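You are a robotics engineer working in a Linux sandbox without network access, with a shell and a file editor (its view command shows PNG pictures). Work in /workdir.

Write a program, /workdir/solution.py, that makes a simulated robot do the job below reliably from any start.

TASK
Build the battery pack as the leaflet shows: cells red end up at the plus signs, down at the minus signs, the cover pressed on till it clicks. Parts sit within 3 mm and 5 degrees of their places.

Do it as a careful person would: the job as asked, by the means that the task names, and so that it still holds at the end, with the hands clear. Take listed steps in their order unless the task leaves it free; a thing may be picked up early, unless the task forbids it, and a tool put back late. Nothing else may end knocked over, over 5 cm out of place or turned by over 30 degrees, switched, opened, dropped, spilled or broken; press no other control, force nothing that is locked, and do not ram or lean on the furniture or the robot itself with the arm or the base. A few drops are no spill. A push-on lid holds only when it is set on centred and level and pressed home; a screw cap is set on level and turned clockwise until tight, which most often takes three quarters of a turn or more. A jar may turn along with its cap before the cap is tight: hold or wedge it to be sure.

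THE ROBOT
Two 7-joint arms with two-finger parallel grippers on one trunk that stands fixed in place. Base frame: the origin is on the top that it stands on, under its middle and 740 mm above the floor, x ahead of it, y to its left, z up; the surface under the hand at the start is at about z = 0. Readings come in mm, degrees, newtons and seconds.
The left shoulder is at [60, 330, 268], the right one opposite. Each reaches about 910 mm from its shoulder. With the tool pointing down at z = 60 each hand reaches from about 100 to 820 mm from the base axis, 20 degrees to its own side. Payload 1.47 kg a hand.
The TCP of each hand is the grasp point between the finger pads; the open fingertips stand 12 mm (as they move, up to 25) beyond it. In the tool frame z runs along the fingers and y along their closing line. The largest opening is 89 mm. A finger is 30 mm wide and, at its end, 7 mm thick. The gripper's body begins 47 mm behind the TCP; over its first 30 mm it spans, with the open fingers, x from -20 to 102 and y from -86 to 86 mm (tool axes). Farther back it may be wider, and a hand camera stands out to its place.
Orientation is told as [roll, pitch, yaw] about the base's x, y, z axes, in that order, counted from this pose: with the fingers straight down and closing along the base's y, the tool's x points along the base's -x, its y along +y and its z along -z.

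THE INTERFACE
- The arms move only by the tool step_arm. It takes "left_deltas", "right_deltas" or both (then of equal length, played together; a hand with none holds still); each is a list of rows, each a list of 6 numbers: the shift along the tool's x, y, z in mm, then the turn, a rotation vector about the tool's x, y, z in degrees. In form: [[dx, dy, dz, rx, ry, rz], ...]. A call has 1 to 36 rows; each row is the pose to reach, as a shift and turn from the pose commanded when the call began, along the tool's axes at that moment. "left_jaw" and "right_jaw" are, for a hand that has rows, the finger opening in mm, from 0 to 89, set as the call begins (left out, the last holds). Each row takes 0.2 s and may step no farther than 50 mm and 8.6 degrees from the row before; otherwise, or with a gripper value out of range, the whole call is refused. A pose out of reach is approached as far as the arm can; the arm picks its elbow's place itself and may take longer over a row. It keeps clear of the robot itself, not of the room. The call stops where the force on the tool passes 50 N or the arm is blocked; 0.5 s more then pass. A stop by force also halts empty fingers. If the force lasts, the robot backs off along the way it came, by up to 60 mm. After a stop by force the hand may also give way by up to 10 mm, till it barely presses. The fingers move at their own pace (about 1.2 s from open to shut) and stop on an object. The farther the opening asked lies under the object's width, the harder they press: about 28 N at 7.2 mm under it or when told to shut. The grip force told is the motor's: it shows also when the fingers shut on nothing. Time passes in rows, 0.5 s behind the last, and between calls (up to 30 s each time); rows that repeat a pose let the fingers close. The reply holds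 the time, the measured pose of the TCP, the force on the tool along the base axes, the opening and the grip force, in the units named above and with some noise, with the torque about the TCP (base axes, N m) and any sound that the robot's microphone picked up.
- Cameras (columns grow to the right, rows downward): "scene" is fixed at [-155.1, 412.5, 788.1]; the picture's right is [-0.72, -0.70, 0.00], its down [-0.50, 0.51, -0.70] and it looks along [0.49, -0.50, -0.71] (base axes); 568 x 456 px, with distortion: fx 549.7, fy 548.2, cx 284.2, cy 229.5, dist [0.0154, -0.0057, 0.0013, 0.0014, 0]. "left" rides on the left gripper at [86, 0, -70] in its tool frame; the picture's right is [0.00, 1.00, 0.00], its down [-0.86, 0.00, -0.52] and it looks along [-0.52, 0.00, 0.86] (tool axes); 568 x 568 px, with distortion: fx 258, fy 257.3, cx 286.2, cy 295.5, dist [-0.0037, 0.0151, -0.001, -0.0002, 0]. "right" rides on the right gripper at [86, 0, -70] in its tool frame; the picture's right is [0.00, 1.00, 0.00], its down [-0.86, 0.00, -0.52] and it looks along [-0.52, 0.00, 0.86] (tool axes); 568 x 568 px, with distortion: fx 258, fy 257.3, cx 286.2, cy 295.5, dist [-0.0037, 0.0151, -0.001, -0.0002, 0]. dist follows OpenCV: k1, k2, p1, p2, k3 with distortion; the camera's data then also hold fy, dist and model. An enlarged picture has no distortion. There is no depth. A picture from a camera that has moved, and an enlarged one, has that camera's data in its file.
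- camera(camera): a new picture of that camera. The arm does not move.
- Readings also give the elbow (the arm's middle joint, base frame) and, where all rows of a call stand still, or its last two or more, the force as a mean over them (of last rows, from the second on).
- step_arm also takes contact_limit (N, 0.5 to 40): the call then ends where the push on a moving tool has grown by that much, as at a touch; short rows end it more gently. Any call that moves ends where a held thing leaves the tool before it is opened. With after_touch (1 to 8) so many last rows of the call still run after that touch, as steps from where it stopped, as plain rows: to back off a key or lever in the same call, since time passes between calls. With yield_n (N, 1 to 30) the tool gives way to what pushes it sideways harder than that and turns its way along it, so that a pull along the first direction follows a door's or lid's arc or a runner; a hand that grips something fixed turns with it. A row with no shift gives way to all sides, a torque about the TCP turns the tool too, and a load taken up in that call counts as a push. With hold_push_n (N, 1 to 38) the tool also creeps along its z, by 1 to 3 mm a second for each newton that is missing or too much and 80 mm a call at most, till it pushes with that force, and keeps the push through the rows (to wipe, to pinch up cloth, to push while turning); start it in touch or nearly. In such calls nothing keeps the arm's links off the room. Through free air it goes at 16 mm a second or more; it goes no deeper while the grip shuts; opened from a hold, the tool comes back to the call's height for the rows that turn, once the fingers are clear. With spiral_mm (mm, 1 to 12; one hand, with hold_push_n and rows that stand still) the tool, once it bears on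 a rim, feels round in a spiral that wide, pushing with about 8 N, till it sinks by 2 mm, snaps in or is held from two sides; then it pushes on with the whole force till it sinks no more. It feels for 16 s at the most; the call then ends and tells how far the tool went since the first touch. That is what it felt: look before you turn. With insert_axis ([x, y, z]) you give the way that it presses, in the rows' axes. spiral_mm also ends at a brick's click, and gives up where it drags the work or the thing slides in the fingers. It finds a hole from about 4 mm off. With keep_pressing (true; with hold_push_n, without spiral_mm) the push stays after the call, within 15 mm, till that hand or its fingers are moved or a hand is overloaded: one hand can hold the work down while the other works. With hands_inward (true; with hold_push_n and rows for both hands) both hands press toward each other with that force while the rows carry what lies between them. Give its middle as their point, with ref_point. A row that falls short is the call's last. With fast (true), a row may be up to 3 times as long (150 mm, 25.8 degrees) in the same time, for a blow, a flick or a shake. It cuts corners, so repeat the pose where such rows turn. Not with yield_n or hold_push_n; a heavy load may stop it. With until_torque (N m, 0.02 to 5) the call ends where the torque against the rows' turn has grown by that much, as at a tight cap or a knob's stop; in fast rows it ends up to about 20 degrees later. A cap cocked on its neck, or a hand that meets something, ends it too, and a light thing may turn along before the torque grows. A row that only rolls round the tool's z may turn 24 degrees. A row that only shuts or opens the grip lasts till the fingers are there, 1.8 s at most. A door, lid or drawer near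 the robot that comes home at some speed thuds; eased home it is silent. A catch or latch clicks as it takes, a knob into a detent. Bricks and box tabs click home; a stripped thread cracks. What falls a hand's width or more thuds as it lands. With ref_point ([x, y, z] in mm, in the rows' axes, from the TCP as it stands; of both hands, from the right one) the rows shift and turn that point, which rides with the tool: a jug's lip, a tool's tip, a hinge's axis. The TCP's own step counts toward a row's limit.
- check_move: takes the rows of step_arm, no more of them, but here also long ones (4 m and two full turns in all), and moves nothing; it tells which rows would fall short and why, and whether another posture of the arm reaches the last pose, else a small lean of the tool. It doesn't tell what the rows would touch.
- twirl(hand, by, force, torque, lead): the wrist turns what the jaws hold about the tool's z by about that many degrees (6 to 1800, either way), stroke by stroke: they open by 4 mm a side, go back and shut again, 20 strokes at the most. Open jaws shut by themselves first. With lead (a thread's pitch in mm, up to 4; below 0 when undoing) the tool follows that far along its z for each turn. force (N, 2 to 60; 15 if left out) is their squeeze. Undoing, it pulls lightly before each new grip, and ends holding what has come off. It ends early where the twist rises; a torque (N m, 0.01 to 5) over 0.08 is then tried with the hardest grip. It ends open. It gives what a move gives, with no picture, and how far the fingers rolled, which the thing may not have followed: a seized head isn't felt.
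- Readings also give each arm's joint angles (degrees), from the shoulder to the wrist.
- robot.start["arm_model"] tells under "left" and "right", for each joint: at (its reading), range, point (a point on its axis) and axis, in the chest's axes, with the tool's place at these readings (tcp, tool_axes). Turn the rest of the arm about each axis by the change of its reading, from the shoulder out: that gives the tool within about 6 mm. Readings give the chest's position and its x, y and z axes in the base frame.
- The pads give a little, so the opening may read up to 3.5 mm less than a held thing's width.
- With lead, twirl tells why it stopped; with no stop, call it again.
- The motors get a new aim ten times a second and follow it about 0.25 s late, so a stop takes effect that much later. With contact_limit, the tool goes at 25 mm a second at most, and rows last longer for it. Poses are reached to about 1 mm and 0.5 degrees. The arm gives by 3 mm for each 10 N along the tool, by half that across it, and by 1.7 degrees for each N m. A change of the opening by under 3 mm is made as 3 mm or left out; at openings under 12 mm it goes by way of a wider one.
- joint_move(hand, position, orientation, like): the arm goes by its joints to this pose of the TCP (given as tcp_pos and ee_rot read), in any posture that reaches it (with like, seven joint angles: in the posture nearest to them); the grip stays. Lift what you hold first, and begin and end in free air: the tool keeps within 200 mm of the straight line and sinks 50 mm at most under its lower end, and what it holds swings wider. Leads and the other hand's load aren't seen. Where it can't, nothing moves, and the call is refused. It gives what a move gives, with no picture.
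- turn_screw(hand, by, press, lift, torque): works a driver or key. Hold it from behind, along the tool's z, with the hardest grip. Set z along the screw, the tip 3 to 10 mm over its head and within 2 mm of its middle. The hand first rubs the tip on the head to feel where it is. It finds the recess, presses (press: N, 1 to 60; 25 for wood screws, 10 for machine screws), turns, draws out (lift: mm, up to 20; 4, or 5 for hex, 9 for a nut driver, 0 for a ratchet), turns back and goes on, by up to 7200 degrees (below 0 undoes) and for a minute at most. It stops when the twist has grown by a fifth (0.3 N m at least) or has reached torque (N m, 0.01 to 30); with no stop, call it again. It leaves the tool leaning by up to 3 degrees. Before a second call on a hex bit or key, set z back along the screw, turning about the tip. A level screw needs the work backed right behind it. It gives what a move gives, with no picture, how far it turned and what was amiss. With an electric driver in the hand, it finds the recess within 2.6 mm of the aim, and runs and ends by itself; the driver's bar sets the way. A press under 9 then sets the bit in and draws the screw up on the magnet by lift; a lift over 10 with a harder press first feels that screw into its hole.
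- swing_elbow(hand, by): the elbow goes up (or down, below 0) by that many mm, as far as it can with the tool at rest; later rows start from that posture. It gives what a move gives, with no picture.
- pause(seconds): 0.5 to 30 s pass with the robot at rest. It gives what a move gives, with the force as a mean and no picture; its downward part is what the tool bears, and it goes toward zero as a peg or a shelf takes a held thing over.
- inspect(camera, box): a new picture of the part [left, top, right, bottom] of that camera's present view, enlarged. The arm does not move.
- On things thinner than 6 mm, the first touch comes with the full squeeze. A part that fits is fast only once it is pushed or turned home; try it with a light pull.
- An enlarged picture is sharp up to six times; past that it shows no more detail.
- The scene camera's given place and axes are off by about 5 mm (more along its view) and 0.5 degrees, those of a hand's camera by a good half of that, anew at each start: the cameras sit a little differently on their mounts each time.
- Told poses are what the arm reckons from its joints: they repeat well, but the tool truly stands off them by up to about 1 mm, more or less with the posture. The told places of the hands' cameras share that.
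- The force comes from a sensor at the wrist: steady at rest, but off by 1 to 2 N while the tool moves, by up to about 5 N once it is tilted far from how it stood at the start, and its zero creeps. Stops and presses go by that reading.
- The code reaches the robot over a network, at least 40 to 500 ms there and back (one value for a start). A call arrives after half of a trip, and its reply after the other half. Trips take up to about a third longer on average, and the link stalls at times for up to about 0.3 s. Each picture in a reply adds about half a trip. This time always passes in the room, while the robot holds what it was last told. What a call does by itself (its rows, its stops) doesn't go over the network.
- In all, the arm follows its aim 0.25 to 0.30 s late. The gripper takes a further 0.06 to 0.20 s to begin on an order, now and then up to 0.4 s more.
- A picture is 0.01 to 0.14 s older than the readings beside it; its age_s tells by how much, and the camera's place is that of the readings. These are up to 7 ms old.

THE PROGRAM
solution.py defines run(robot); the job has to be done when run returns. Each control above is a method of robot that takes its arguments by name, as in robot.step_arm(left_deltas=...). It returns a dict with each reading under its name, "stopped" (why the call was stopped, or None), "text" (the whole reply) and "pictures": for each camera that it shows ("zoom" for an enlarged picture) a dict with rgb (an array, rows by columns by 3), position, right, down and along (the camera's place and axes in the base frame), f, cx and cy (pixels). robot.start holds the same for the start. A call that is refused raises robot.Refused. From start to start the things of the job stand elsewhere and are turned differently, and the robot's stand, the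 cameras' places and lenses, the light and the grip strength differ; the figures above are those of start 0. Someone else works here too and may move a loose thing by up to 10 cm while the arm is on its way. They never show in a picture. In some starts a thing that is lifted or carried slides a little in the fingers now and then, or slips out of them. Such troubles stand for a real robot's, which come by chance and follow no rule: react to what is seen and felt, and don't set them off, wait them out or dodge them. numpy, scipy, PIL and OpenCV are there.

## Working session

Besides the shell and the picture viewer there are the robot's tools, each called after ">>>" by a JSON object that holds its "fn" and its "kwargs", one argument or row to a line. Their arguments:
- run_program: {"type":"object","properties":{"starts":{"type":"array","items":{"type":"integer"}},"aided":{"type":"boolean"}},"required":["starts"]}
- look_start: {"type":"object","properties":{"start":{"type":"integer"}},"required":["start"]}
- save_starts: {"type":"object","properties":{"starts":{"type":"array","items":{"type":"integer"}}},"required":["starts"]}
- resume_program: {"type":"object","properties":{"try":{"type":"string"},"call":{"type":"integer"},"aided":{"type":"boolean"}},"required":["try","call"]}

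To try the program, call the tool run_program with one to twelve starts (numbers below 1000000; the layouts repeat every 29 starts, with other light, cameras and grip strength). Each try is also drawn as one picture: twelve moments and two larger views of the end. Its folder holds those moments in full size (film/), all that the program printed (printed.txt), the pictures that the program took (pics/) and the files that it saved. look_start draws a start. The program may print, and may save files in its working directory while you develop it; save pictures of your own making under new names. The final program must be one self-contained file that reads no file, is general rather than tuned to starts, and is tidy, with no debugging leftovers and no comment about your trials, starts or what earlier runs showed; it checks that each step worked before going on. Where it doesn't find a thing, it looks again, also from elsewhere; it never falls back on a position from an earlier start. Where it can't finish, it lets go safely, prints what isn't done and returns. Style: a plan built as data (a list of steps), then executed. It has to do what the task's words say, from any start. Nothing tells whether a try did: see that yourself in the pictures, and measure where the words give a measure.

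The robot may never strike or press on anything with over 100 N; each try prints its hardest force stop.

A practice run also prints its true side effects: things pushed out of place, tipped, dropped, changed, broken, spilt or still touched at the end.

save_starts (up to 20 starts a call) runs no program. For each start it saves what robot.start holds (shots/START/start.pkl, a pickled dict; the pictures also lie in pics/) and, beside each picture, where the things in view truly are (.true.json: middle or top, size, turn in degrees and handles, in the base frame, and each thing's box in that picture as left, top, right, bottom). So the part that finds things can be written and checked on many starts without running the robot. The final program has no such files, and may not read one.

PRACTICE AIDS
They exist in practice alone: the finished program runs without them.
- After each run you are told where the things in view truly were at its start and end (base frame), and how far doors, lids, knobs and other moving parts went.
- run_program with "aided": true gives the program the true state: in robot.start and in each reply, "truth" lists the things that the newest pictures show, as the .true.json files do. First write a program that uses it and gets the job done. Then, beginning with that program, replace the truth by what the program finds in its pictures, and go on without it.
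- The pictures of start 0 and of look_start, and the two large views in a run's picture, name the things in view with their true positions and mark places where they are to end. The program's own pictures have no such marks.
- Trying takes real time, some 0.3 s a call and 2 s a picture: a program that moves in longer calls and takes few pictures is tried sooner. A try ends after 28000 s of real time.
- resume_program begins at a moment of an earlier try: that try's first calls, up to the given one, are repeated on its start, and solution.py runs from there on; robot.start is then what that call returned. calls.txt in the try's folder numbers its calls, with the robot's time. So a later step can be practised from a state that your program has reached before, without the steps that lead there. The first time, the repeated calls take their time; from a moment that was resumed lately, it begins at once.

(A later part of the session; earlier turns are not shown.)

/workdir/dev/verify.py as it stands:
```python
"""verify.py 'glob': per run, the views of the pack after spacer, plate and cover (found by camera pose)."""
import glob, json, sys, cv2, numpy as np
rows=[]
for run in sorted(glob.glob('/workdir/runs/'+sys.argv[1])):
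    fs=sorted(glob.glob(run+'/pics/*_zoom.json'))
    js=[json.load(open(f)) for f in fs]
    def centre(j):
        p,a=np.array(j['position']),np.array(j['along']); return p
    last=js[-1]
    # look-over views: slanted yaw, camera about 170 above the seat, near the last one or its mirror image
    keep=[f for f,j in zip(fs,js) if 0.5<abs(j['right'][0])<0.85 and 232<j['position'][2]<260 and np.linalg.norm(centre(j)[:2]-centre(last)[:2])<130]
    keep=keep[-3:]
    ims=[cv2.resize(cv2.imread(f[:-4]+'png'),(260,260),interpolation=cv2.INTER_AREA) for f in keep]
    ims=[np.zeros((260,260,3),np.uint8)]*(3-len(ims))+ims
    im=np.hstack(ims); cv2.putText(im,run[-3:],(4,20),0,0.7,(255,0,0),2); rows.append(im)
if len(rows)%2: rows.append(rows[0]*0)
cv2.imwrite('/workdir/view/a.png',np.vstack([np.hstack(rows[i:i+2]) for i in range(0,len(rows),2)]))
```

View /workdir/view/a.png

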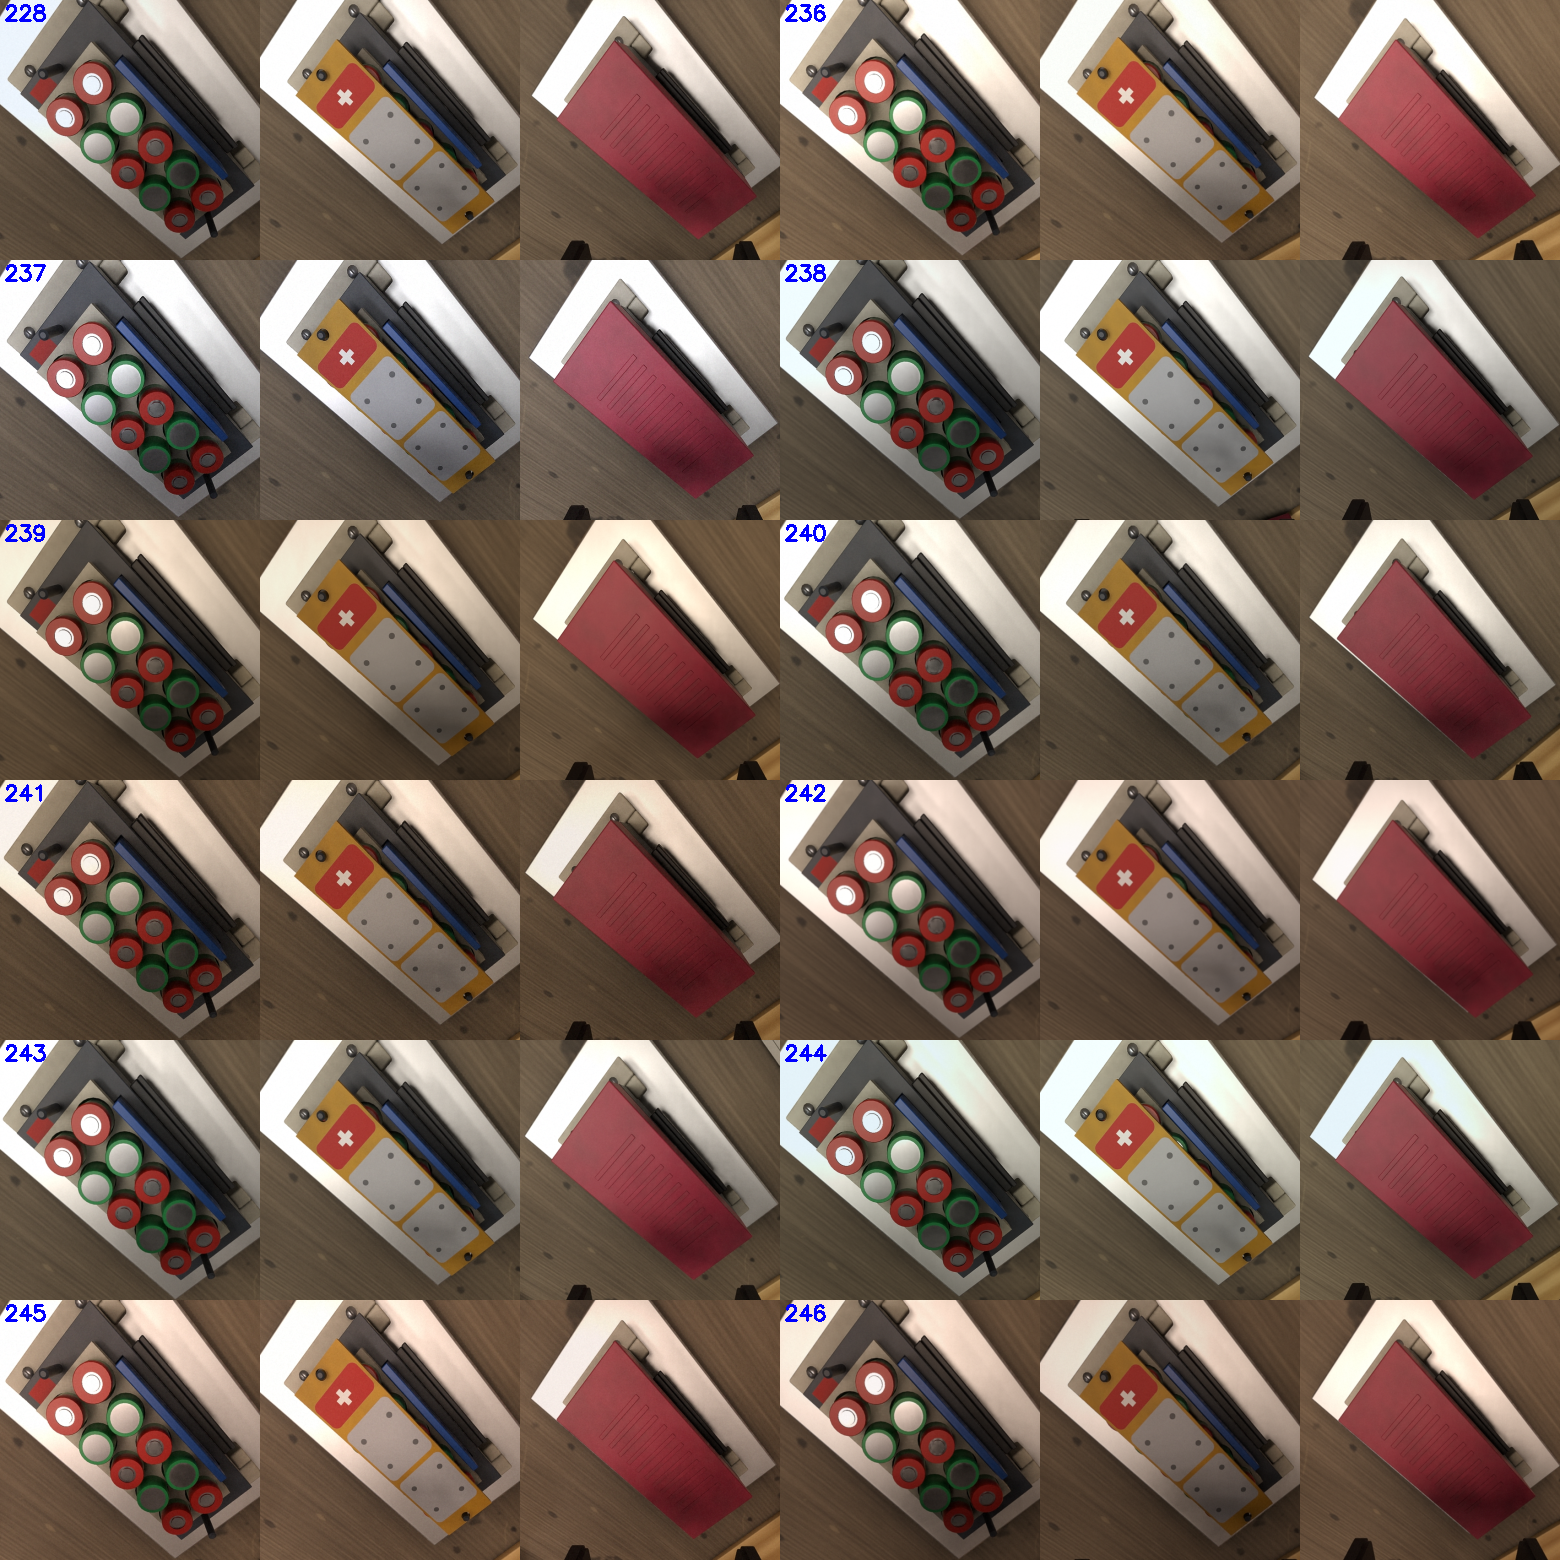

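>>> {"fn": "run_program", "kwargs": {
  "starts": [247,248,249,250,251,252,253,254,255,256,257,258]
}}

```text
start 247: the program ran to its end; ended at 455 s after 277 calls; force stops 0; side effects: none; picture: runs/024_start247/film.png
truly, at the start (base frame, mm): green cell middle [249.0, 276.0, 44.0], turned -85.0 degrees; green cell middle [254.0, 226.0, 44.0], turned -85.0 degrees; green cell middle [176.0, 139.0, 9.0], turned 93.0 degrees; green cell middle [296.0, 305.0, 44.0], turned -85.0 degrees; green cell middle [301.0, 256.0, 44.0], turned -85.0 degrees; green cell middle [306.0, 206.0, 44.0], turned -85.0 degrees; green cell middle [339.0, 119.0, 33.0], turned 57.0 degrees; green cell middle [349.0, 285.0, 44.0], turned -85.0 degrees; green cell middle [353.0, 236.0, 44.0], turned -85.0 degrees; green cell middle [358.0, 186.0, 44.0], turned -85.0 degrees; blue circuit board middle [426.0, 242.0, 37.0], turned -85.0 degrees; white cell spacer middle [370.0, -342.0, 22.0], turned -90.0 degrees; yellow contact plate middle [448.0, -341.0, 19.0], turned -90.0 degrees; red pack cover middle [282.0, -342.0, 26.0], turned -90.0 degrees; cell board middle [333.0, 234.0, 15.0], turned -85.0 degrees; cell housing middle [349.0, -50.0, 53.0], turned -90.0 degrees
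truly, at the end (base frame, mm): green cell middle [331.0, -8.0, 51.0], turned -78.0 degrees; green cell middle [352.0, -71.0, 51.0], turned -77.0 degrees; green cell middle [352.0, -29.0, 51.0], turned -78.0 degrees; green cell middle [352.0, -50.0, 51.0], turned -84.0 degrees; green cell middle [331.0, -71.0, 51.0], turned -78.0 degrees; green cell middle [331.0, -50.0, 51.0], turned 56.0 degrees; green cell middle [352.0, -8.0, 51.0], turned -77.0 degrees; green cell middle [331.0, -29.0, 51.0], turned -77.0 degrees; green cell middle [352.0, -92.0, 51.0], turned -77.0 degrees; blue circuit board middle [367.0, -50.0, 55.0], turned -90.0 degrees; red pack cover middle [345.0, -50.0, 79.0], turned -90.0 degrees; cell board middle [333.0, 234.0, 15.0], turned -85.0 degrees; pack parts board middle [354.0, -342.0, 9.0], turned -90.0 degrees; orange t-shirt middle [455.0, -564.0, 35.0], its own corners (two of the hem, then the upper outer ends) [[460.0, -483.0, 2.0], [478.0, -559.0, 1.0], [357.0, -580.0, 1.0], [528.0, -503.0, 3.0]], the middle of its top edge [403.0, -655.0, 2.0], 17% lying open; cell housing middle [349.0, -50.0, 53.0], turned -90.0 degrees; pack jig middle [345.0, -50.0, 16.0], turned -90.0 degrees
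Done: housing found.
Done: arms ready.
Done: housing measured by the right hand.
Done: housing measured by the left hand.
Done: cell, red end up, in bore 1.
Done: cell, red end up, in bore 2.
Done: cell, red end up, in bore 5.
Done: cell, red end up, in bore 6.
Done: cell, red end up, in bore 9.
Done: cell, red end up, in bore 10.
Done: cell, red end down, in bore 3.
Done: cell, red end down, in bore 4.
Done: cell, red end down, in bore 7.
Done: cell, red end down, in bore 8.
Done: circuit board in its slot.
Trying again: the spacer is not between the fingers.
Trying again: the spacer is not between the fingers.
Done: spacer over the cells.
Done: contact plate on the pins.
Done: cover pressed on.

start 248: the program ran to its end; ended at 533 s after 301 calls; force stops 0; side effects: none; picture: runs/024_start248/film.png
truly, at the start (base frame, mm): green cell middle [182.0, 391.0, 9.0], turned -89.0 degrees; green cell middle [270.0, 335.0, 44.0], turned -90.0 degrees; green cell middle [178.0, 280.0, 9.0], turned 90.0 degrees; green cell middle [320.0, 410.0, 44.0], turned -90.0 degrees; green cell middle [320.0, 360.0, 44.0], turned -90.0 degrees; green cell middle [320.0, 310.0, 44.0], turned -90.0 degrees; green cell middle [303.0, 189.0, 16.0], turned 128.0 degrees; green cell middle [370.0, 385.0, 44.0], turned -90.0 degrees; green cell middle [370.0, 335.0, 44.0], turned -90.0 degrees; green cell middle [423.0, 197.0, 9.0], turned -168.0 degrees; blue circuit board middle [443.0, 335.0, 37.0], turned -90.0 degrees; white cell spacer middle [350.0, -227.0, 22.0], turned -95.0 degrees; yellow contact plate middle [427.0, -235.0, 19.0], turned -95.0 degrees; red pack cover middle [245.0, -174.0, 26.0], turned -77.0 degrees; cell housing middle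 [349.0, 50.0, 53.0], turned -90.0 degrees; cell board middle [350.0, 335.0, 15.0], turned -90.0 degrees
truly, at the end (base frame, mm): green cell middle [330.0, 29.0, 51.0], turned -90.0 degrees; green cell middle [331.0, 72.0, 51.0], turned -92.0 degrees; green cell middle [351.0, 92.0, 51.0], turned -90.0 degrees; green cell middle [352.0, 71.0, 51.0], turned -77.0 degrees; green cell middle [330.0, 50.0, 51.0], turned -93.0 degrees; green cell middle [330.0, 93.0, 51.0], turned -90.0 degrees; green cell middle [352.0, 29.0, 51.0], turned -76.0 degrees; green cell middle [351.0, 51.0, 51.0], turned -122.0 degrees; blue circuit board middle [366.0, 51.0, 55.0], turned -90.0 degrees; red pack cover middle [345.0, 50.0, 79.0], turned -90.0 degrees; cell board middle [350.0, 335.0, 15.0], turned -90.0 degrees; pack parts board middle [334.0, -226.0, 9.0], turned -95.0 degrees; orange t-shirt middle [455.0, -464.0, 35.0], its own corners (two of the hem, then the upper outer ends) [[460.0, -383.0, 2.0], [478.0, -459.0, 1.0], [357.0, -480.0, 1.0], [528.0, -403.0, 3.0]], the middle of its top edge [403.0, -555.0, 2.0], 17% lying open; cell housing middle [349.0, 50.0, 53.0], turned -90.0 degrees; pack jig middle [345.0, 50.0, 16.0], turned -90.0 degrees
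Done: housing found.
Done: arms ready.
Done: housing measured by the right hand.
Done: housing measured by the left hand.
Done: cell, red end up, in bore 1.
Done: cell, red end up, in bore 2.
Done: cell, red end up, in bore 5.
Done: cell, red end up, in bore 6.
Done: cell, red end up, in bore 9.
Done: cell, red end up, in bore 10.
Done: cell, red end down, in bore 3.
Done: cell, red end down, in bore 4.
Done: cell, red end down, in bore 7.
Done: cell, red end down, in bore 8.
Done: circuit board in its slot.
Done: spacer over the cells.
Done: contact plate on the pins.
Done: cover pressed on.

start 249: the program ran to its end; ended at 408 s after 232 calls; force stops 0; side effects: none; picture: runs/024_start249/film.png
truly, at the start (base frame, mm): green cell middle [256.0, 177.0, 44.0], turned -86.0 degrees; green cell middle [260.0, 127.0, 44.0], turned -86.0 degrees; green cell middle [263.0, 77.0, 44.0], turned -86.0 degrees; green cell middle [304.0, 205.0, 44.0], turned -86.0 degrees; green cell middle [308.0, 155.0, 44.0], turned -86.0 degrees; green cell middle [311.0, 105.0, 44.0], turned -86.0 degrees; green cell middle [315.0, 55.0, 44.0], turned -86.0 degrees; green cell middle [356.0, 183.0, 44.0], turned -86.0 degrees; green cell middle [359.0, 134.0, 44.0], turned -86.0 degrees; green cell middle [363.0, 84.0, 44.0], turned -86.0 degrees; blue circuit board middle [432.0, 139.0, 37.0], turned -86.0 degrees; white cell spacer middle [339.0, -438.0, 22.0], turned -91.0 degrees; yellow contact plate middle [417.0, -440.0, 19.0], turned -91.0 degrees; red pack cover middle [251.0, -412.0, 26.0], turned 104.0 degrees; battery leaflet middle [585.0, -230.0, 133.0], turned -90.0 degrees; cell housing middle [349.0, -150.0, 53.0], turned -90.0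 degrees
truly, at the end (base frame, mm): green cell middle [330.0, -150.0, 51.0], turned -82.0 degrees; green cell middle [352.0, -128.0, 51.0], turned -76.0 degrees; green cell middle [352.0, -192.0, 51.0], turned -82.0 degrees; green cell middle [352.0, -171.0, 51.0], turned -79.0 degrees; green cell middle [351.0, -107.0, 51.0], turned -85.0 degrees; green cell middle [331.0, -170.0, 51.0], turned -79.0 degrees; green cell middle [330.0, -192.0, 51.0], turned -82.0 degrees; green cell middle [352.0, -150.0, 51.0], turned -84.0 degrees; green cell middle [330.0, -129.0, 51.0], turned -83.0 degrees; green cell middle [330.0, -108.0, 51.0], turned -83.0 degrees; blue circuit board middle [367.0, -150.0, 55.0], turned -90.0 degrees; red pack cover middle [345.0, -149.0, 79.0], turned 90.0 degrees; cell board middle [339.0, 132.0, 15.0], turned -86.0 degrees; pack parts board middle [323.0, -438.0, 9.0], turned -91.0 degrees; orange t-shirt middle [455.0, -664.0, 35.0], its own corners (two of the hem, then the upper outer ends) [[460.0, -583.0, 2.0], [478.0, -659.0, 1.0], [357.0, -680.0, 1.0], [528.0, -603.0, 3.0]], the middle of its top edge [403.0, -755.0, 2.0], 17% lying open; battery leaflet middle [585.0, -230.0, 133.0], turned -90.0 degrees
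Done: housing found.
Done: arms ready.
Done: housing measured by the right hand.
Done: housing measured by the left hand.
Done: cell, red end up, in bore 1.
Done: cell, red end up, in bore 2.
Done: cell, red end up, in bore 5.
Done: cell, red end up, in bore 6.
Done: cell, red end up, in bore 9.
Done: cell, red end up, in bore 10.
Done: cell, red end down, in bore 3.
Done: cell, red end down, in bore 4.
Done: cell, red end down, in bore 7.
Done: cell, red end down, in bore 8.
Done: circuit board in its slot.
Done: spacer over the cells.
Done: contact plate on the pins.
Done: cover pressed on.

start 250: the program ran to its end; ended at 484 s after 252 calls; force stops 0; side effects: none; picture: runs/024_start250/film.png
truly, at the start (base frame, mm): green cell middle [270.0, 185.0, 44.0], turned -90.0 degrees; green cell middle [270.0, 135.0, 44.0], turned -90.0 degrees; green cell middle [236.0, 86.0, 42.0], turned -148.0 degrees; green cell middle [320.0, 210.0, 44.0], turned -90.0 degrees; green cell middle [320.0, 160.0, 44.0], turned -90.0 degrees; green cell middle [320.0, 110.0, 44.0], turned -90.0 degrees; green cell middle [307.0, -10.0, 16.0], turned 19.0 degrees; green cell middle [370.0, 185.0, 44.0], turned -90.0 degrees; green cell middle [370.0, 135.0, 44.0], turned -90.0 degrees; green cell middle [443.0, 59.0, 42.0], turned -135.0 degrees; blue circuit board middle [443.0, 135.0, 37.0], turned -90.0 degrees; white cell spacer middle [342.0, -436.0, 22.0], turned -93.0 degrees; yellow contact plate middle [420.0, -440.0, 19.0], turned -93.0 degrees; red pack cover middle [254.0, -431.0, 26.0], turned -93.0 degrees; cell housing middle [349.0, -150.0, 53.0], turned -90.0 degrees; cell board middle [350.0, 135.0, 15.0], turned -90.0 degrees
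truly, at the end (base frame, mm): green cell middle [352.0, -129.0, 51.0], turned -90.0 degrees; green cell middle [351.0, -150.0, 51.0], turned -90.0 degrees; green cell middle [331.0, -129.0, 51.0], turned -90.0 degrees; green cell middle [331.0, -192.0, 51.0], turned -137.0 degrees; green cell middle [331.0, -107.0, 51.0], turned -90.0 degrees; green cell middle [352.0, -170.0, 51.0], turned -83.0 degrees; green cell middle [331.0, -149.0, 51.0], turned -134.0 degrees; blue circuit board middle [366.0, -149.0, 55.0], turned -90.0 degrees; red pack cover middle [345.0, -149.0, 79.0], turned -90.0 degrees; cell board middle [350.0, 135.0, 15.0], turned -90.0 degrees; pack parts board middle [326.0, -435.0, 9.0], turned -93.0 degrees; orange t-shirt middle [455.0, -664.0, 35.0], its own corners (two of the hem, then the upper outer ends) [[460.0, -583.0, 2.0], [478.0, -659.0, 1.0], [357.0, -680.0, 1.0], [528.0, -603.0, 3.0]], the middle of its top edge [403.0, -755.0, 2.0], 17% lying open; cell housing middle [349.0, -149.0, 53.0], turned -90.0 degrees; pack jig middle [345.0, -150.0, 16.0], turned -90.0 degrees
Done: housing found.
Done: arms ready.
Done: housing measured by the right hand.
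Done: housing measured by the left hand.
Done: cell, red end up, in bore 1.
Done: cell, red end up, in bore 2.
Done: cell, red end up, in bore 5.
Done: cell, red end up, in bore 6.
Done: cell, red end up, in bore 9.
Done: cell, red end up, in bore 10.
Done: cell, red end down, in bore 3.
Done: cell, red end down, in bore 4.
Done: cell, red end down, in bore 7.
Done: cell, red end down, in bore 8.
Done: circuit board in its slot.
Done: spacer over the cells.
Done: contact plate on the pins.
Done: cover pressed on.

start 251: the program ran to its end; ended at 471 s after 262 calls; force stops 0; side effects: none; picture: runs/024_start251/film.png
truly, at the start (base frame, mm): green cell middle [218.0, 180.0, 42.0], turned -66.0 degrees; green cell middle [258.0, 134.0, 44.0], turned -89.0 degrees; green cell middle [259.0, 84.0, 44.0], turned -89.0 degrees; green cell middle [307.0, 210.0, 44.0], turned -89.0 degrees; green cell middle [308.0, 160.0, 44.0], turned -89.0 degrees; green cell middle [309.0, 110.0, 44.0], turned -89.0 degrees; green cell middle [294.0, -3.0, 9.0], turned -3.0 degrees; green cell middle [357.0, 186.0, 44.0], turned -89.0 degrees; green cell middle [358.0, 136.0, 44.0], turned -89.0 degrees; green cell middle [359.0, 86.0, 44.0], turned -89.0 degrees; blue circuit board middle [431.0, 138.0, 37.0], turned -89.0 degrees; white cell spacer middle [375.0, -428.0, 22.0], turned -93.0 degrees; yellow contact plate middle [453.0, -432.0, 19.0], turned -93.0 degrees; red pack cover middle [287.0, -517.0, 26.0], turned -106.0 degrees; cell housing middle [349.0, -150.0, 53.0], turned -90.0 degrees; pack jig middle [345.0, -150.0, 16.0], turned -90.0 degrees
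truly, at the end (base frame, mm): green cell middle [331.0, -107.0, 51.0], turned -64.0 degrees; green cell middle [331.0, -171.0, 51.0], turned -88.0 degrees; green cell middle [331.0, -149.0, 51.0], turned -89.0 degrees; green cell middle [352.0, -170.0, 51.0], turned -89.0 degrees; green cell middle [352.0, -192.0, 51.0], turned -87.0 degrees; green cell middle [352.0, -129.0, 51.0], turned -88.0 degrees; green cell middle [331.0, -191.0, 51.0], turned 129.0 degrees; green cell middle [352.0, -107.0, 51.0], turned -89.0 degrees; green cell middle [331.0, -129.0, 51.0], turned -88.0 degrees; green cell middle [351.0, -149.0, 51.0], turned -89.0 degrees; blue circuit board middle [367.0, -149.0, 55.0], turned -90.0 degrees; yellow contact plate middle [341.0, -149.0, 85.0], turned -90.0 degrees; red pack cover middle [345.0, -149.0, 79.0], turned -90.0 degrees; cell board middle [338.0, 136.0, 15.0], turned -89.0 degrees; pack parts board middle [359.0, -427.0, 9.0], turned -93.0 degrees; orange t-shirt middle [455.0, -664.0, 35.0], its own corners (two of the hem, then the upper outer ends) [[460.0, -583.0, 2.0], [478.0, -659.0, 1.0], [357.0, -680.0, 1.0], [528.0, -603.0, 3.0]], the middle of its top edge [402.0, -756.0, 2.0], 17% lying open
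Done: housing found.
Done: arms ready.
Done: housing measured by the right hand.
Done: housing measured by the left hand.
Done: cell, red end up, in bore 1.
Done: cell, red end up, in bore 2.
Done: cell, red end up, in bore 5.
Done: cell, red end up, in bore 6.
Done: cell, red end up, in bore 9.
Done: cell, red end up, in bore 10.
Done: cell, red end down, in bore 3.
Done: cell, red end down, in bore 4.
Done: cell, red end down, in bore 7.
Done: cell, red end down, in bore 8.
Done: circuit board in its slot.
Done: spacer over the cells.
Done: contact plate on the pins.
Done: cover pressed on.

start 252: the program ran to its end; ended at 491 s after 275 calls; force stops 0; side effects: none; picture: runs/024_start252/film.png
truly, at the start (base frame, mm): green cell middle [141.0, 225.0, 33.0], turned 41.0 degrees; green cell middle [220.0, 185.0, 44.0], turned -90.0 degrees; green cell middle [147.0, 126.0, 33.0], turned -22.0 degrees; green cell middle [270.0, 260.0, 44.0], turned -90.0 degrees; green cell middle [270.0, 210.0, 44.0], turned -90.0 degrees; green cell middle [270.0, 160.0, 44.0], turned -90.0 degrees; green cell middle [270.0, 110.0, 44.0], turned -90.0 degrees; green cell middle [359.0, 229.0, 42.0], turned -36.0 degrees; green cell middle [320.0, 185.0, 44.0], turned -90.0 degrees; green cell middle [320.0, 135.0, 44.0], turned -90.0 degrees; blue circuit board middle [393.0, 185.0, 37.0], turned -90.0 degrees; white cell spacer middle [319.0, -377.0, 22.0], turned -91.0 degrees; yellow contact plate middle [397.0, -378.0, 19.0], turned -91.0 degrees; red pack cover middle [233.0, -420.0, 26.0], turned 82.0 degrees; cell housing middle [299.0, -100.0, 53.0], turned -90.0 degrees; battery leaflet middle [556.0, -92.0, 133.0], turned -91.0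 degrees
truly, at the end (base frame, mm): green cell middle [281.0, -79.0, 51.0], turned -78.0 degrees; green cell middle [302.0, -100.0, 51.0], turned -90.0 degrees; green cell middle [302.0, -121.0, 51.0], turned -91.0 degrees; green cell middle [281.0, -58.0, 51.0], turned -90.0 degrees; green cell middle [282.0, -100.0, 51.0], turned -32.0 degrees; green cell middle [281.0, -121.0, 51.0], turned -88.0 degrees; green cell middle [302.0, -58.0, 51.0], turned -90.0 degrees; blue circuit board middle [317.0, -100.0, 55.0], turned -90.0 degrees; red pack cover middle [296.0, -100.0, 79.0], turned 90.0 degrees; cell board middle [300.0, 185.0, 15.0], turned -90.0 degrees; pack parts board middle [303.0, -377.0, 9.0], turned -91.0 degrees; orange t-shirt middle [405.0, -614.0, 35.0], its own corners (two of the hem, then the upper outer ends) [[410.0, -533.0, 2.0], [428.0, -609.0, 1.0], [307.0, -630.0, 1.0], [478.0, -553.0, 3.0]], the middle of its top edge [353.0, -706.0, 2.0], 17% lying open; cell housing middle [300.0, -100.0, 53.0], turned -90.0 degrees; pack jig middle [295.0, -100.0, 16.0], turned -90.0 degrees
Done: housing found.
Done: arms ready.
Done: housing measured by the right hand.
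Done: housing measured by the left hand.
Done: cell, red end up, in bore 1.
Done: cell, red end up, in bore 2.
Done: cell, red end up, in bore 5.
Done: cell, red end up, in bore 6.
Done: cell, red end up, in bore 9.
Done: cell, red end up, in bore 10.
Done: cell, red end down, in bore 3.
Done: cell, red end down, in bore 4.
Done: cell, red end down, in bore 7.
Done: cell, red end down, in bore 8.
Done: circuit board in its slot.
Done: spacer over the cells.
Done: contact plate on the pins.
Done: cover pressed on.

start 253: the program ran to its end; ended at 386 s after 236 calls; force stops 0; side effects: none; picture: runs/024_start253/film.png
truly, at the start (base frame, mm): green cell middle [235.0, 244.0, 42.0], turned 169.0 degrees; green cell middle [270.0, 185.0, 44.0], turned -90.0 degrees; green cell middle [270.0, 135.0, 44.0], turned -90.0 degrees; green cell middle [320.0, 260.0, 44.0], turned -90.0 degrees; green cell middle [320.0, 210.0, 44.0], turned -90.0 degrees; green cell middle [320.0, 160.0, 44.0], turned -90.0 degrees; green cell middle [320.0, 110.0, 44.0], turned -90.0 degrees; green cell middle [370.0, 235.0, 44.0], turned -90.0 degrees; green cell middle [370.0, 185.0, 44.0], turned -90.0 degrees; green cell middle [440.0, 103.0, 42.0], turned -114.0 degrees; blue circuit board middle [443.0, 185.0, 37.0], turned -90.0 degrees; white cell spacer middle [359.0, -373.0, 22.0], turned -88.0 degrees; yellow contact plate middle [437.0, -371.0, 19.0], turned -88.0 degrees; red pack cover middle [271.0, -375.0, 26.0], turned -88.0 degrees; battery leaflet middle [598.0, -106.0, 133.0], turned -92.0 degrees; cell housing middle [349.0, -100.0, 53.0], turned -90.0 degrees
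truly, at the end (base frame, mm): green cell middle [330.0, -58.0, 51.0], turned 169.0 degrees; green cell middle [351.0, -120.0, 51.0], turned -89.0 degrees; green cell middle [351.0, -100.0, 51.0], turned -89.0 degrees; green cell middle [330.0, -121.0, 51.0], turned -90.0 degrees; green cell middle [330.0, -99.0, 51.0], turned -89.0 degrees; green cell middle [351.0, -79.0, 51.0], turned -93.0 degrees; green cell middle [351.0, -142.0, 51.0], turned -91.0 degrees; green cell middle [351.0, -57.0, 51.0], turned -90.0 degrees; green cell middle [330.0, -78.0, 51.0], turned -83.0 degrees; green cell middle [330.0, -142.0, 51.0], turned -116.0 degrees; blue circuit board middle [366.0, -99.0, 55.0], turned -90.0 degrees; yellow contact plate middle [341.0, -99.0, 85.0], turned -90.0 degrees; red pack cover middle [345.0, -100.0, 79.0], turned -90.0 degrees; cell board middle [350.0, 185.0, 15.0], turned -90.0 degrees; pack parts board middle [343.0, -373.0, 9.0], turned -88.0 degrees; orange t-shirt middle [455.0, -614.0, 35.0], its own corners (two of the hem, then the upper outer ends) [[460.0, -533.0, 2.0], [478.0, -609.0, 1.0], [357.0, -630.0, 1.0], [528.0, -553.0, 3.0]], the middle of its top edge [402.0, -706.0, 2.0], 17% lying open
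Done: housing found.
Done: arms ready.
Done: housing measured by the right hand.
Done: housing measured by the left hand.
Done: cell, red end up, in bore 1.
Done: cell, red end up, in bore 2.
Done: cell, red end up, in bore 5.
Done: cell, red end up, in bore 6.
Done: cell, red end up, in bore 9.
Done: cell, red end up, in bore 10.
Done: cell, red end down, in bore 3.
Done: cell, red end down, in bore 4.
Done: cell, red end down, in bore 7.
Done: cell, red end down, in bore 8.
Done: circuit board in its slot.
Done: spacer over the cells.
Done: contact plate on the pins.
Done: cover pressed on.

start 254: the program ran to its end; ended at 432 s after 261 calls; force stops 0; side effects: none; picture: runs/024_start254/film.png
truly, at the start (base frame, mm): green cell middle [270.0, 185.0, 44.0], turned -90.0 degrees; green cell middle [270.0, 135.0, 44.0], turned -90.0 degrees; green cell middle [233.0, 80.0, 42.0], turned -114.0 degrees; green cell middle [320.0, 210.0, 44.0], turned -90.0 degrees; green cell middle [320.0, 160.0, 44.0], turned -90.0 degrees; green cell middle [320.0, 110.0, 44.0], turned -90.0 degrees; green cell middle [337.0, -2.0, 9.0], turned -179.0 degrees; green cell middle [471.0, 159.0, 42.0], turned 164.0 degrees; green cell middle [370.0, 135.0, 44.0], turned -90.0 degrees; green cell middle [429.0, -17.0, 9.0], turned -154.0 degrees; blue circuit board middle [443.0, 135.0, 37.0], turned -90.0 degrees; white cell spacer middle [371.0, -430.0, 22.0], turned -95.0 degrees; yellow contact plate middle [448.0, -437.0, 19.0], turned -95.0 degrees; red pack cover middle [283.0, -422.0, 26.0], turned -95.0 degrees; cell housing middle [349.0, -150.0, 53.0], turned -90.0 degrees; battery leaflet middle [603.0, -150.0, 133.0], turned -90.0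 degrees
truly, at the end (base frame, mm): green cell middle [331.0, -107.0, 51.0], turned -91.0 degrees; green cell middle [351.0, -170.0, 51.0], turned -91.0 degrees; green cell middle [351.0, -150.0, 51.0], turned -114.0 degrees; green cell middle [351.0, -128.0, 51.0], turned -98.0 degrees; green cell middle [352.0, -107.0, 51.0], turned -90.0 degrees; green cell middle [331.0, -170.0, 51.0], turned -91.0 degrees; green cell middle [331.0, -192.0, 51.0], turned -53.0 degrees; green cell middle [330.0, -149.0, 51.0], turned 170.0 degrees; green cell middle [330.0, -129.0, 51.0], turned -90.0 degrees; green cell middle [352.0, -192.0, 51.0], turned -141.0 degrees; blue circuit board middle [366.0, -149.0, 55.0], turned -90.0 degrees; yellow contact plate middle [341.0, -149.0, 85.0], turned -90.0 degrees; red pack cover middle [345.0, -149.0, 79.0], turned -90.0 degrees; cell board middle [350.0, 135.0, 15.0], turned -90.0 degrees; pack parts board middle [355.0, -428.0, 9.0], turned -95.0 degrees; orange t-shirt middle [455.0, -664.0, 35.0], its own corners (two of the hem, then the upper outer ends) [[460.0, -583.0, 2.0], [478.0, -659.0, 1.0], [357.0, -680.0, 1.0], [528.0, -603.0, 3.0]], the middle of its top edge [403.0, -755.0, 2.0], 17% lying open
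Done: housing found.
Done: arms ready.
Done: housing measured by the right hand.
Done: housing measured by the left hand.
Done: cell, red end up, in bore 1.
Done: cell, red end up, in bore 2.
Done: cell, red end up, in bore 5.
Done: cell, red end up, in bore 6.
Done: cell, red end up, in bore 9.
Done: cell, red end up, in bore 10.
Done: cell, red end down, in bore 3.
Done: cell, red end down, in bore 4.
Done: cell, red end down, in bore 7.
Done: cell, red end down, in bore 8.
Done: circuit board in its slot.
Done: spacer over the cells.
Done: contact plate on the pins.
Done: cover pressed on.

start 255: the program ran to its end; ended at 441 s after 244 calls; force stops 0; side effects: none; picture: runs/024_start255/film.png
truly, at the start (base frame, mm): green cell middle [273.0, 244.0, 44.0], turned -96.0 degrees; green cell middle [268.0, 194.0, 44.0], turned -96.0 degrees; green cell middle [262.0, 145.0, 44.0], turned -96.0 degrees; green cell middle [326.0, 263.0, 44.0], turned -96.0 degrees; green cell middle [320.0, 214.0, 44.0], turned -96.0 degrees; green cell middle [315.0, 164.0, 44.0], turned -96.0 degrees; green cell middle [309.0, 114.0, 44.0], turned -96.0 degrees; green cell middle [469.0, 192.0, 42.0], turned -95.0 degrees; green cell middle [367.0, 183.0, 44.0], turned -96.0 degrees; green cell middle [361.0, 134.0, 44.0], turned -96.0 degrees; blue circuit board middle [440.0, 175.0, 37.0], turned -96.0 degrees; white cell spacer middle [362.0, -387.0, 22.0], turned -92.0 degrees; yellow contact plate middle [440.0, -390.0, 19.0], turned -92.0 degrees; red pack cover middle [274.0, -384.0, 26.0], turned -92.0 degrees; cell housing middle [349.0, -100.0, 53.0], turned -90.0 degrees; cell board middle [347.0, 185.0, 15.0], turned -96.0 degrees
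truly, at the end (base frame, mm): green cell middle [351.0, -57.0, 51.0], turned -100.0 degrees; green cell middle [331.0, -121.0, 51.0], turned -103.0 degrees; green cell middle [331.0, -100.0, 51.0], turned -102.0 degrees; green cell middle [351.0, -79.0, 51.0], turned -102.0 degrees; green cell middle [331.0, -58.0, 51.0], turned -102.0 degrees; green cell middle [330.0, -79.0, 51.0], turned -103.0 degrees; green cell middle [351.0, -100.0, 51.0], turned -97.0 degrees; green cell middle [330.0, -142.0, 51.0], turned -168.0 degrees; green cell middle [352.0, -121.0, 51.0], turned -104.0 degrees; green cell middle [351.0, -142.0, 51.0], turned -104.0 degrees; blue circuit board middle [366.0, -99.0, 55.0], turned -90.0 degrees; red pack cover middle [345.0, -100.0, 79.0], turned -90.0 degrees; cell board middle [347.0, 185.0, 15.0], turned -96.0 degrees; pack parts board middle [346.0, -387.0, 9.0], turned -92.0 degrees; orange t-shirt middle [455.0, -614.0, 35.0], its own corners (two of the hem, then the upper outer ends) [[460.0, -533.0, 2.0], [478.0, -609.0, 1.0], [357.0, -630.0, 1.0], [528.0, -553.0, 3.0]], the middle of its top edge [402.0, -706.0, 2.0], 17% lying open; cell housing middle [349.0, -100.0, 53.0], turned -90.0 degrees
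Done: housing found.
Done: arms ready.
Done: housing measured by the right hand.
Done: housing measured by the left hand.
Done: cell, red end up, in bore 1.
Done: cell, red end up, in bore 2.
Done: cell, red end up, in bore 5.
Done: cell, red end up, in bore 6.
Done: cell, red end up, in bore 9.
Done: cell, red end up, in bore 10.
Done: cell, red end down, in bore 3.
Done: cell, red end down, in bore 4.
Done: cell, red end down, in bore 7.
Done: cell, red end down, in bore 8.
Done: circuit board in its slot.
Done: spacer over the cells.
Done: contact plate on the pins.
Done: cover pressed on.

start 256: the program ran to its end; ended at 379 s after 233 calls; force stops 0; side effects: none; picture: runs/024_start256/film.png
truly, at the start (base frame, mm): green cell middle [270.0, 385.0, 44.0], turned -90.0 degrees; green cell middle [270.0, 335.0, 44.0], turned -90.0 degrees; green cell middle [182.0, 258.0, 33.0], turned 84.0 degrees; green cell middle [320.0, 410.0, 44.0], turned -90.0 degrees; green cell middle [320.0, 360.0, 44.0], turned -90.0 degrees; green cell middle [320.0, 310.0, 44.0], turned -90.0 degrees; green cell middle [318.0, 220.0, 33.0], turned 165.0 degrees; green cell middle [370.0, 385.0, 44.0], turned -90.0 degrees; green cell middle [370.0, 335.0, 44.0], turned -90.0 degrees; green cell middle [370.0, 285.0, 44.0], turned -90.0 degrees; blue circuit board middle [443.0, 335.0, 37.0], turned -90.0 degrees; white cell spacer middle [368.0, -239.0, 22.0], turned -92.0 degrees; yellow contact plate middle [446.0, -242.0, 19.0], turned -92.0 degrees; red pack cover middle [274.0, -167.0, 26.0], turned 63.0 degrees; cell housing middle [349.0, 50.0, 53.0], turned -90.0 degrees; pack jig middle [345.0, 50.0, 16.0], turned -90.0 degrees
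truly, at the end (base frame, mm): green cell middle [352.0, 50.0, 51.0], turned -90.0 degrees; green cell middle [330.0, 29.0, 51.0], turned -89.0 degrees; green cell middle [331.0, 71.0, 51.0], turned -90.0 degrees; green cell middle [352.0, 92.0, 51.0], turned -90.0 degrees; green cell middle [352.0, 71.0, 51.0], turned -90.0 degrees; green cell middle [352.0, 8.0, 51.0], turned 171.0 degrees; green cell middle [331.0, 93.0, 51.0], turned -90.0 degrees; green cell middle [352.0, 29.0, 51.0], turned -89.0 degrees; green cell middle [331.0, 50.0, 51.0], turned -90.0 degrees; blue circuit board middle [367.0, 51.0, 55.0], turned -90.0 degrees; red pack cover middle [345.0, 50.0, 79.0], turned 90.0 degrees; cell board middle [350.0, 335.0, 15.0], turned -90.0 degrees; pack parts board middle [352.0, -239.0, 9.0], turned -92.0 degrees; orange t-shirt middle [455.0, -464.0, 35.0], its own corners (two of the hem, then the upper outer ends) [[460.0, -383.0, 2.0], [478.0, -459.0, 1.0], [357.0, -480.0, 1.0], [528.0, -403.0, 3.0]], the middle of its top edge [403.0, -555.0, 2.0], 17% lying open; cell housing middle [349.0, 50.0, 53.0], turned -90.0 degrees; pack jig middle [345.0, 50.0, 16.0], turned -90.0 degrees
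Done: housing found.
Done: arms ready.
Done: housing measured by the right hand.
Done: housing measured by the left hand.
Done: cell, red end up, in bore 1.
Done: cell, red end up, in bore 2.
Done: cell, red end up, in bore 5.
Done: cell, red end up, in bore 6.
Done: cell, red end up, in bore 9.
Done: cell, red end up, in bore 10.
Done: cell, red end down, in bore 3.
Done: cell, red end down, in bore 4.
Done: cell, red end down, in bore 7.
Done: cell, red end down, in bore 8.
Done: circuit board in its slot.
Done: spacer over the cells.
Done: contact plate on the pins.
Done: cover pressed on.

start 257: the program ran to its end; ended at 466 s after 256 calls; force stops 0; side effects: none; picture: runs/024_start257/film.png
truly, at the start (base frame, mm): green cell middle [199.0, 145.0, 44.0], turned -90.0 degrees; green cell middle [199.0, 95.0, 44.0], turned -90.0 degrees; green cell middle [199.0, 45.0, 44.0], turned -90.0 degrees; green cell middle [249.0, 170.0, 44.0], turned -90.0 degrees; green cell middle [249.0, 120.0, 44.0], turned -90.0 degrees; green cell middle [249.0, 70.0, 44.0], turned -90.0 degrees; green cell middle [249.0, 20.0, 44.0], turned -90.0 degrees; green cell middle [330.0, 126.0, 42.0], turned 173.0 degrees; green cell middle [299.0, 95.0, 44.0], turned -90.0 degrees; green cell middle [349.0, 30.0, 42.0], turned 20.0 degrees; blue circuit board middle [372.0, 95.0, 37.0], turned -90.0 degrees; white cell spacer middle [274.0, -473.0, 22.0], turned -88.0 degrees; yellow contact plate middle [352.0, -471.0, 19.0], turned -88.0 degrees; red pack cover middle [159.0, -470.0, 26.0], turned -9.0 degrees; battery leaflet middle [526.0, -269.0, 133.0], turned -95.0 degrees; cell housing middle [299.0, -200.0, 53.0], turned -90.0 degrees
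truly, at the end (base frame, mm): green cell middle [281.0, -242.0, 51.0], turned -81.0 degrees; green cell middle [281.0, -220.0, 51.0], turned -100.0 degrees; green cell middle [301.0, -158.0, 51.0], turned -90.0 degrees; green cell middle [301.0, -178.0, 51.0], turned -92.0 degrees; green cell middle [280.0, -158.0, 51.0], turned -89.0 degrees; green cell middle [281.0, -179.0, 51.0], turned -89.0 degrees; green cell middle [302.0, -200.0, 51.0], turned -90.0 degrees; green cell middle [301.0, -241.0, 51.0], turned 166.0 degrees; green cell middle [302.0, -221.0, 51.0], turned -89.0 degrees; green cell middle [281.0, -200.0, 51.0], turned 19.0 degrees; blue circuit board middle [316.0, -200.0, 55.0], turned -90.0 degrees; red pack cover middle [295.0, -200.0, 79.0], turned -90.0 degrees; cell board middle [279.0, 95.0, 15.0], turned -90.0 degrees; orange t-shirt middle [405.0, -714.0, 35.0], its own corners (two of the hem, then the upper outer ends) [[410.0, -633.0, 2.0], [428.0, -709.0, 1.0], [307.0, -730.0, 1.0], [478.0, -653.0, 3.0]], the middle of its top edge [353.0, -806.0, 2.0], 17% lying open; pack parts board middle [258.0, -474.0, 9.0], turned -88.0 degrees; battery leaflet middle [526.0, -269.0, 133.0], turned -95.0 degrees
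Done: housing found.
Done: arms ready.
Done: housing measured by the right hand.
Done: housing measured by the left hand.
Done: cell, red end up, in bore 1.
Done: cell, red end up, in bore 2.
Done: cell, red end up, in bore 5.
Done: cell, red end up, in bore 6.
Done: cell, red end up, in bore 9.
Done: cell, red end up, in bore 10.
Done: cell, red end down, in bore 3.
Done: cell, red end down, in bore 4.
Done: cell, red end down, in bore 7.
Done: cell, red end down, in bore 8.
Done: circuit board in its slot.
Done: spacer over the cells.
Done: contact plate on the pins.
Done: cover pressed on.

start 258: the program ran to its end; ended at 377 s after 230 calls; force stops 0; side effects: none; picture: runs/024_start258/film.png
truly, at the start (base frame, mm): green cell middle [273.0, 183.0, 44.0], turned -88.0 degrees; green cell middle [275.0, 133.0, 44.0], turned -88.0 degrees; green cell middle [245.0, 73.0, 42.0], turned 95.0 degrees; green cell middle [322.0, 210.0, 44.0], turned -88.0 degrees; green cell middle [324.0, 160.0, 44.0], turned -88.0 degrees; green cell middle [326.0, 110.0, 44.0], turned -88.0 degrees; green cell middle [327.0, 60.0, 44.0], turned -88.0 degrees; green cell middle [405.0, 181.0, 42.0], turned 51.0 degrees; green cell middle [375.0, 137.0, 44.0], turned -88.0 degrees; green cell middle [376.0, 87.0, 44.0], turned -88.0 degrees; blue circuit board middle [447.0, 139.0, 37.0], turned -88.0 degrees; white cell spacer middle [357.0, -438.0, 22.0], turned -90.0 degrees; yellow contact plate middle [435.0, -439.0, 19.0], turned -90.0 degrees; red pack cover middle [258.0, -414.0, 26.0], turned -66.0 degrees; cell housing middle [349.0, -150.0, 53.0], turned -90.0 degrees; pack jig middle [345.0, -150.0, 16.0], turned -90.0 degrees
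truly, at the end (base frame, mm): green cell middle [331.0, -150.0, 51.0], turned -88.0 degrees; green cell middle [331.0, -170.0, 51.0], turned -87.0 degrees; green cell middle [330.0, -191.0, 51.0], turned 98.0 degrees; green cell middle [352.0, -171.0, 51.0], turned -85.0 degrees; green cell middle [331.0, -108.0, 51.0], turned -86.0 degrees; green cell middle [352.0, -129.0, 51.0], turned -86.0 degrees; green cell middle [351.0, -107.0, 51.0], turned -86.0 degrees; green cell middle [352.0, -192.0, 51.0], turned 52.0 degrees; green cell middle [330.0, -129.0, 51.0], turned -87.0 degrees; green cell middle [351.0, -150.0, 51.0], turned -88.0 degrees; blue circuit board middle [366.0, -150.0, 55.0], turned -90.0 degrees; yellow contact plate middle [342.0, -149.0, 85.0], turned -90.0 degrees; red pack cover middle [345.0, -150.0, 79.0], turned -90.0 degrees; cell board middle [354.0, 136.0, 15.0], turned -88.0 degrees; pack parts board middle [341.0, -438.0, 9.0], turned -90.0 degrees; orange t-shirt middle [455.0, -664.0, 35.0], its own corners (two of the hem, then the upper outer ends) [[460.0, -583.0, 2.0], [478.0, -659.0, 1.0], [357.0, -680.0, 1.0], [528.0, -603.0, 3.0]], the middle of its top edge [403.0, -755.0, 2.0], 17% lying open
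Done: housing found.
Done: arms ready.
Done: housing measured by the right hand.
Done: housing measured by the left hand.
Done: cell, red end up, in bore 1.
Done: cell, red end up, in bore 2.
Done: cell, red end up, in bore 5.
Done: cell, red end up, in bore 6.
Done: cell, red end up, in bore 9.
Done: cell, red end up, in bore 10.
Done: cell, red end down, in bore 3.
Done: cell, red end down, in bore 4.
Done: cell, red end down, in bore 7.
Done: cell, red end down, in bore 8.
Done: circuit board in its slot.
Done: spacer over the cells.
Done: contact plate on the pins.
Done: cover pressed on.
```

```bash
cd /workdir && python3 dev/verify.py '024*' && python3 - <<'EOF'
import glob, cv2, numpy as np
fs = sorted(glob.glob('runs/024_start247/pics/*_zoom.png'))[-25:-7]
ims=[]
for f in fs:
    im=cv2.resize(cv2.imread(f),(260,260),interpolation=cv2.INTER_AREA); cv2.putText(im,f.split('/')[-1][:3],(5,20),0,0.7,(255,0,0),2); ims.append(im)
cv2.imwrite('view/b.png', np.vstack([np.hstack(ims[i:i+6]) for i in range(0,18,6)]))
EOF
```

```text
(no output)
```

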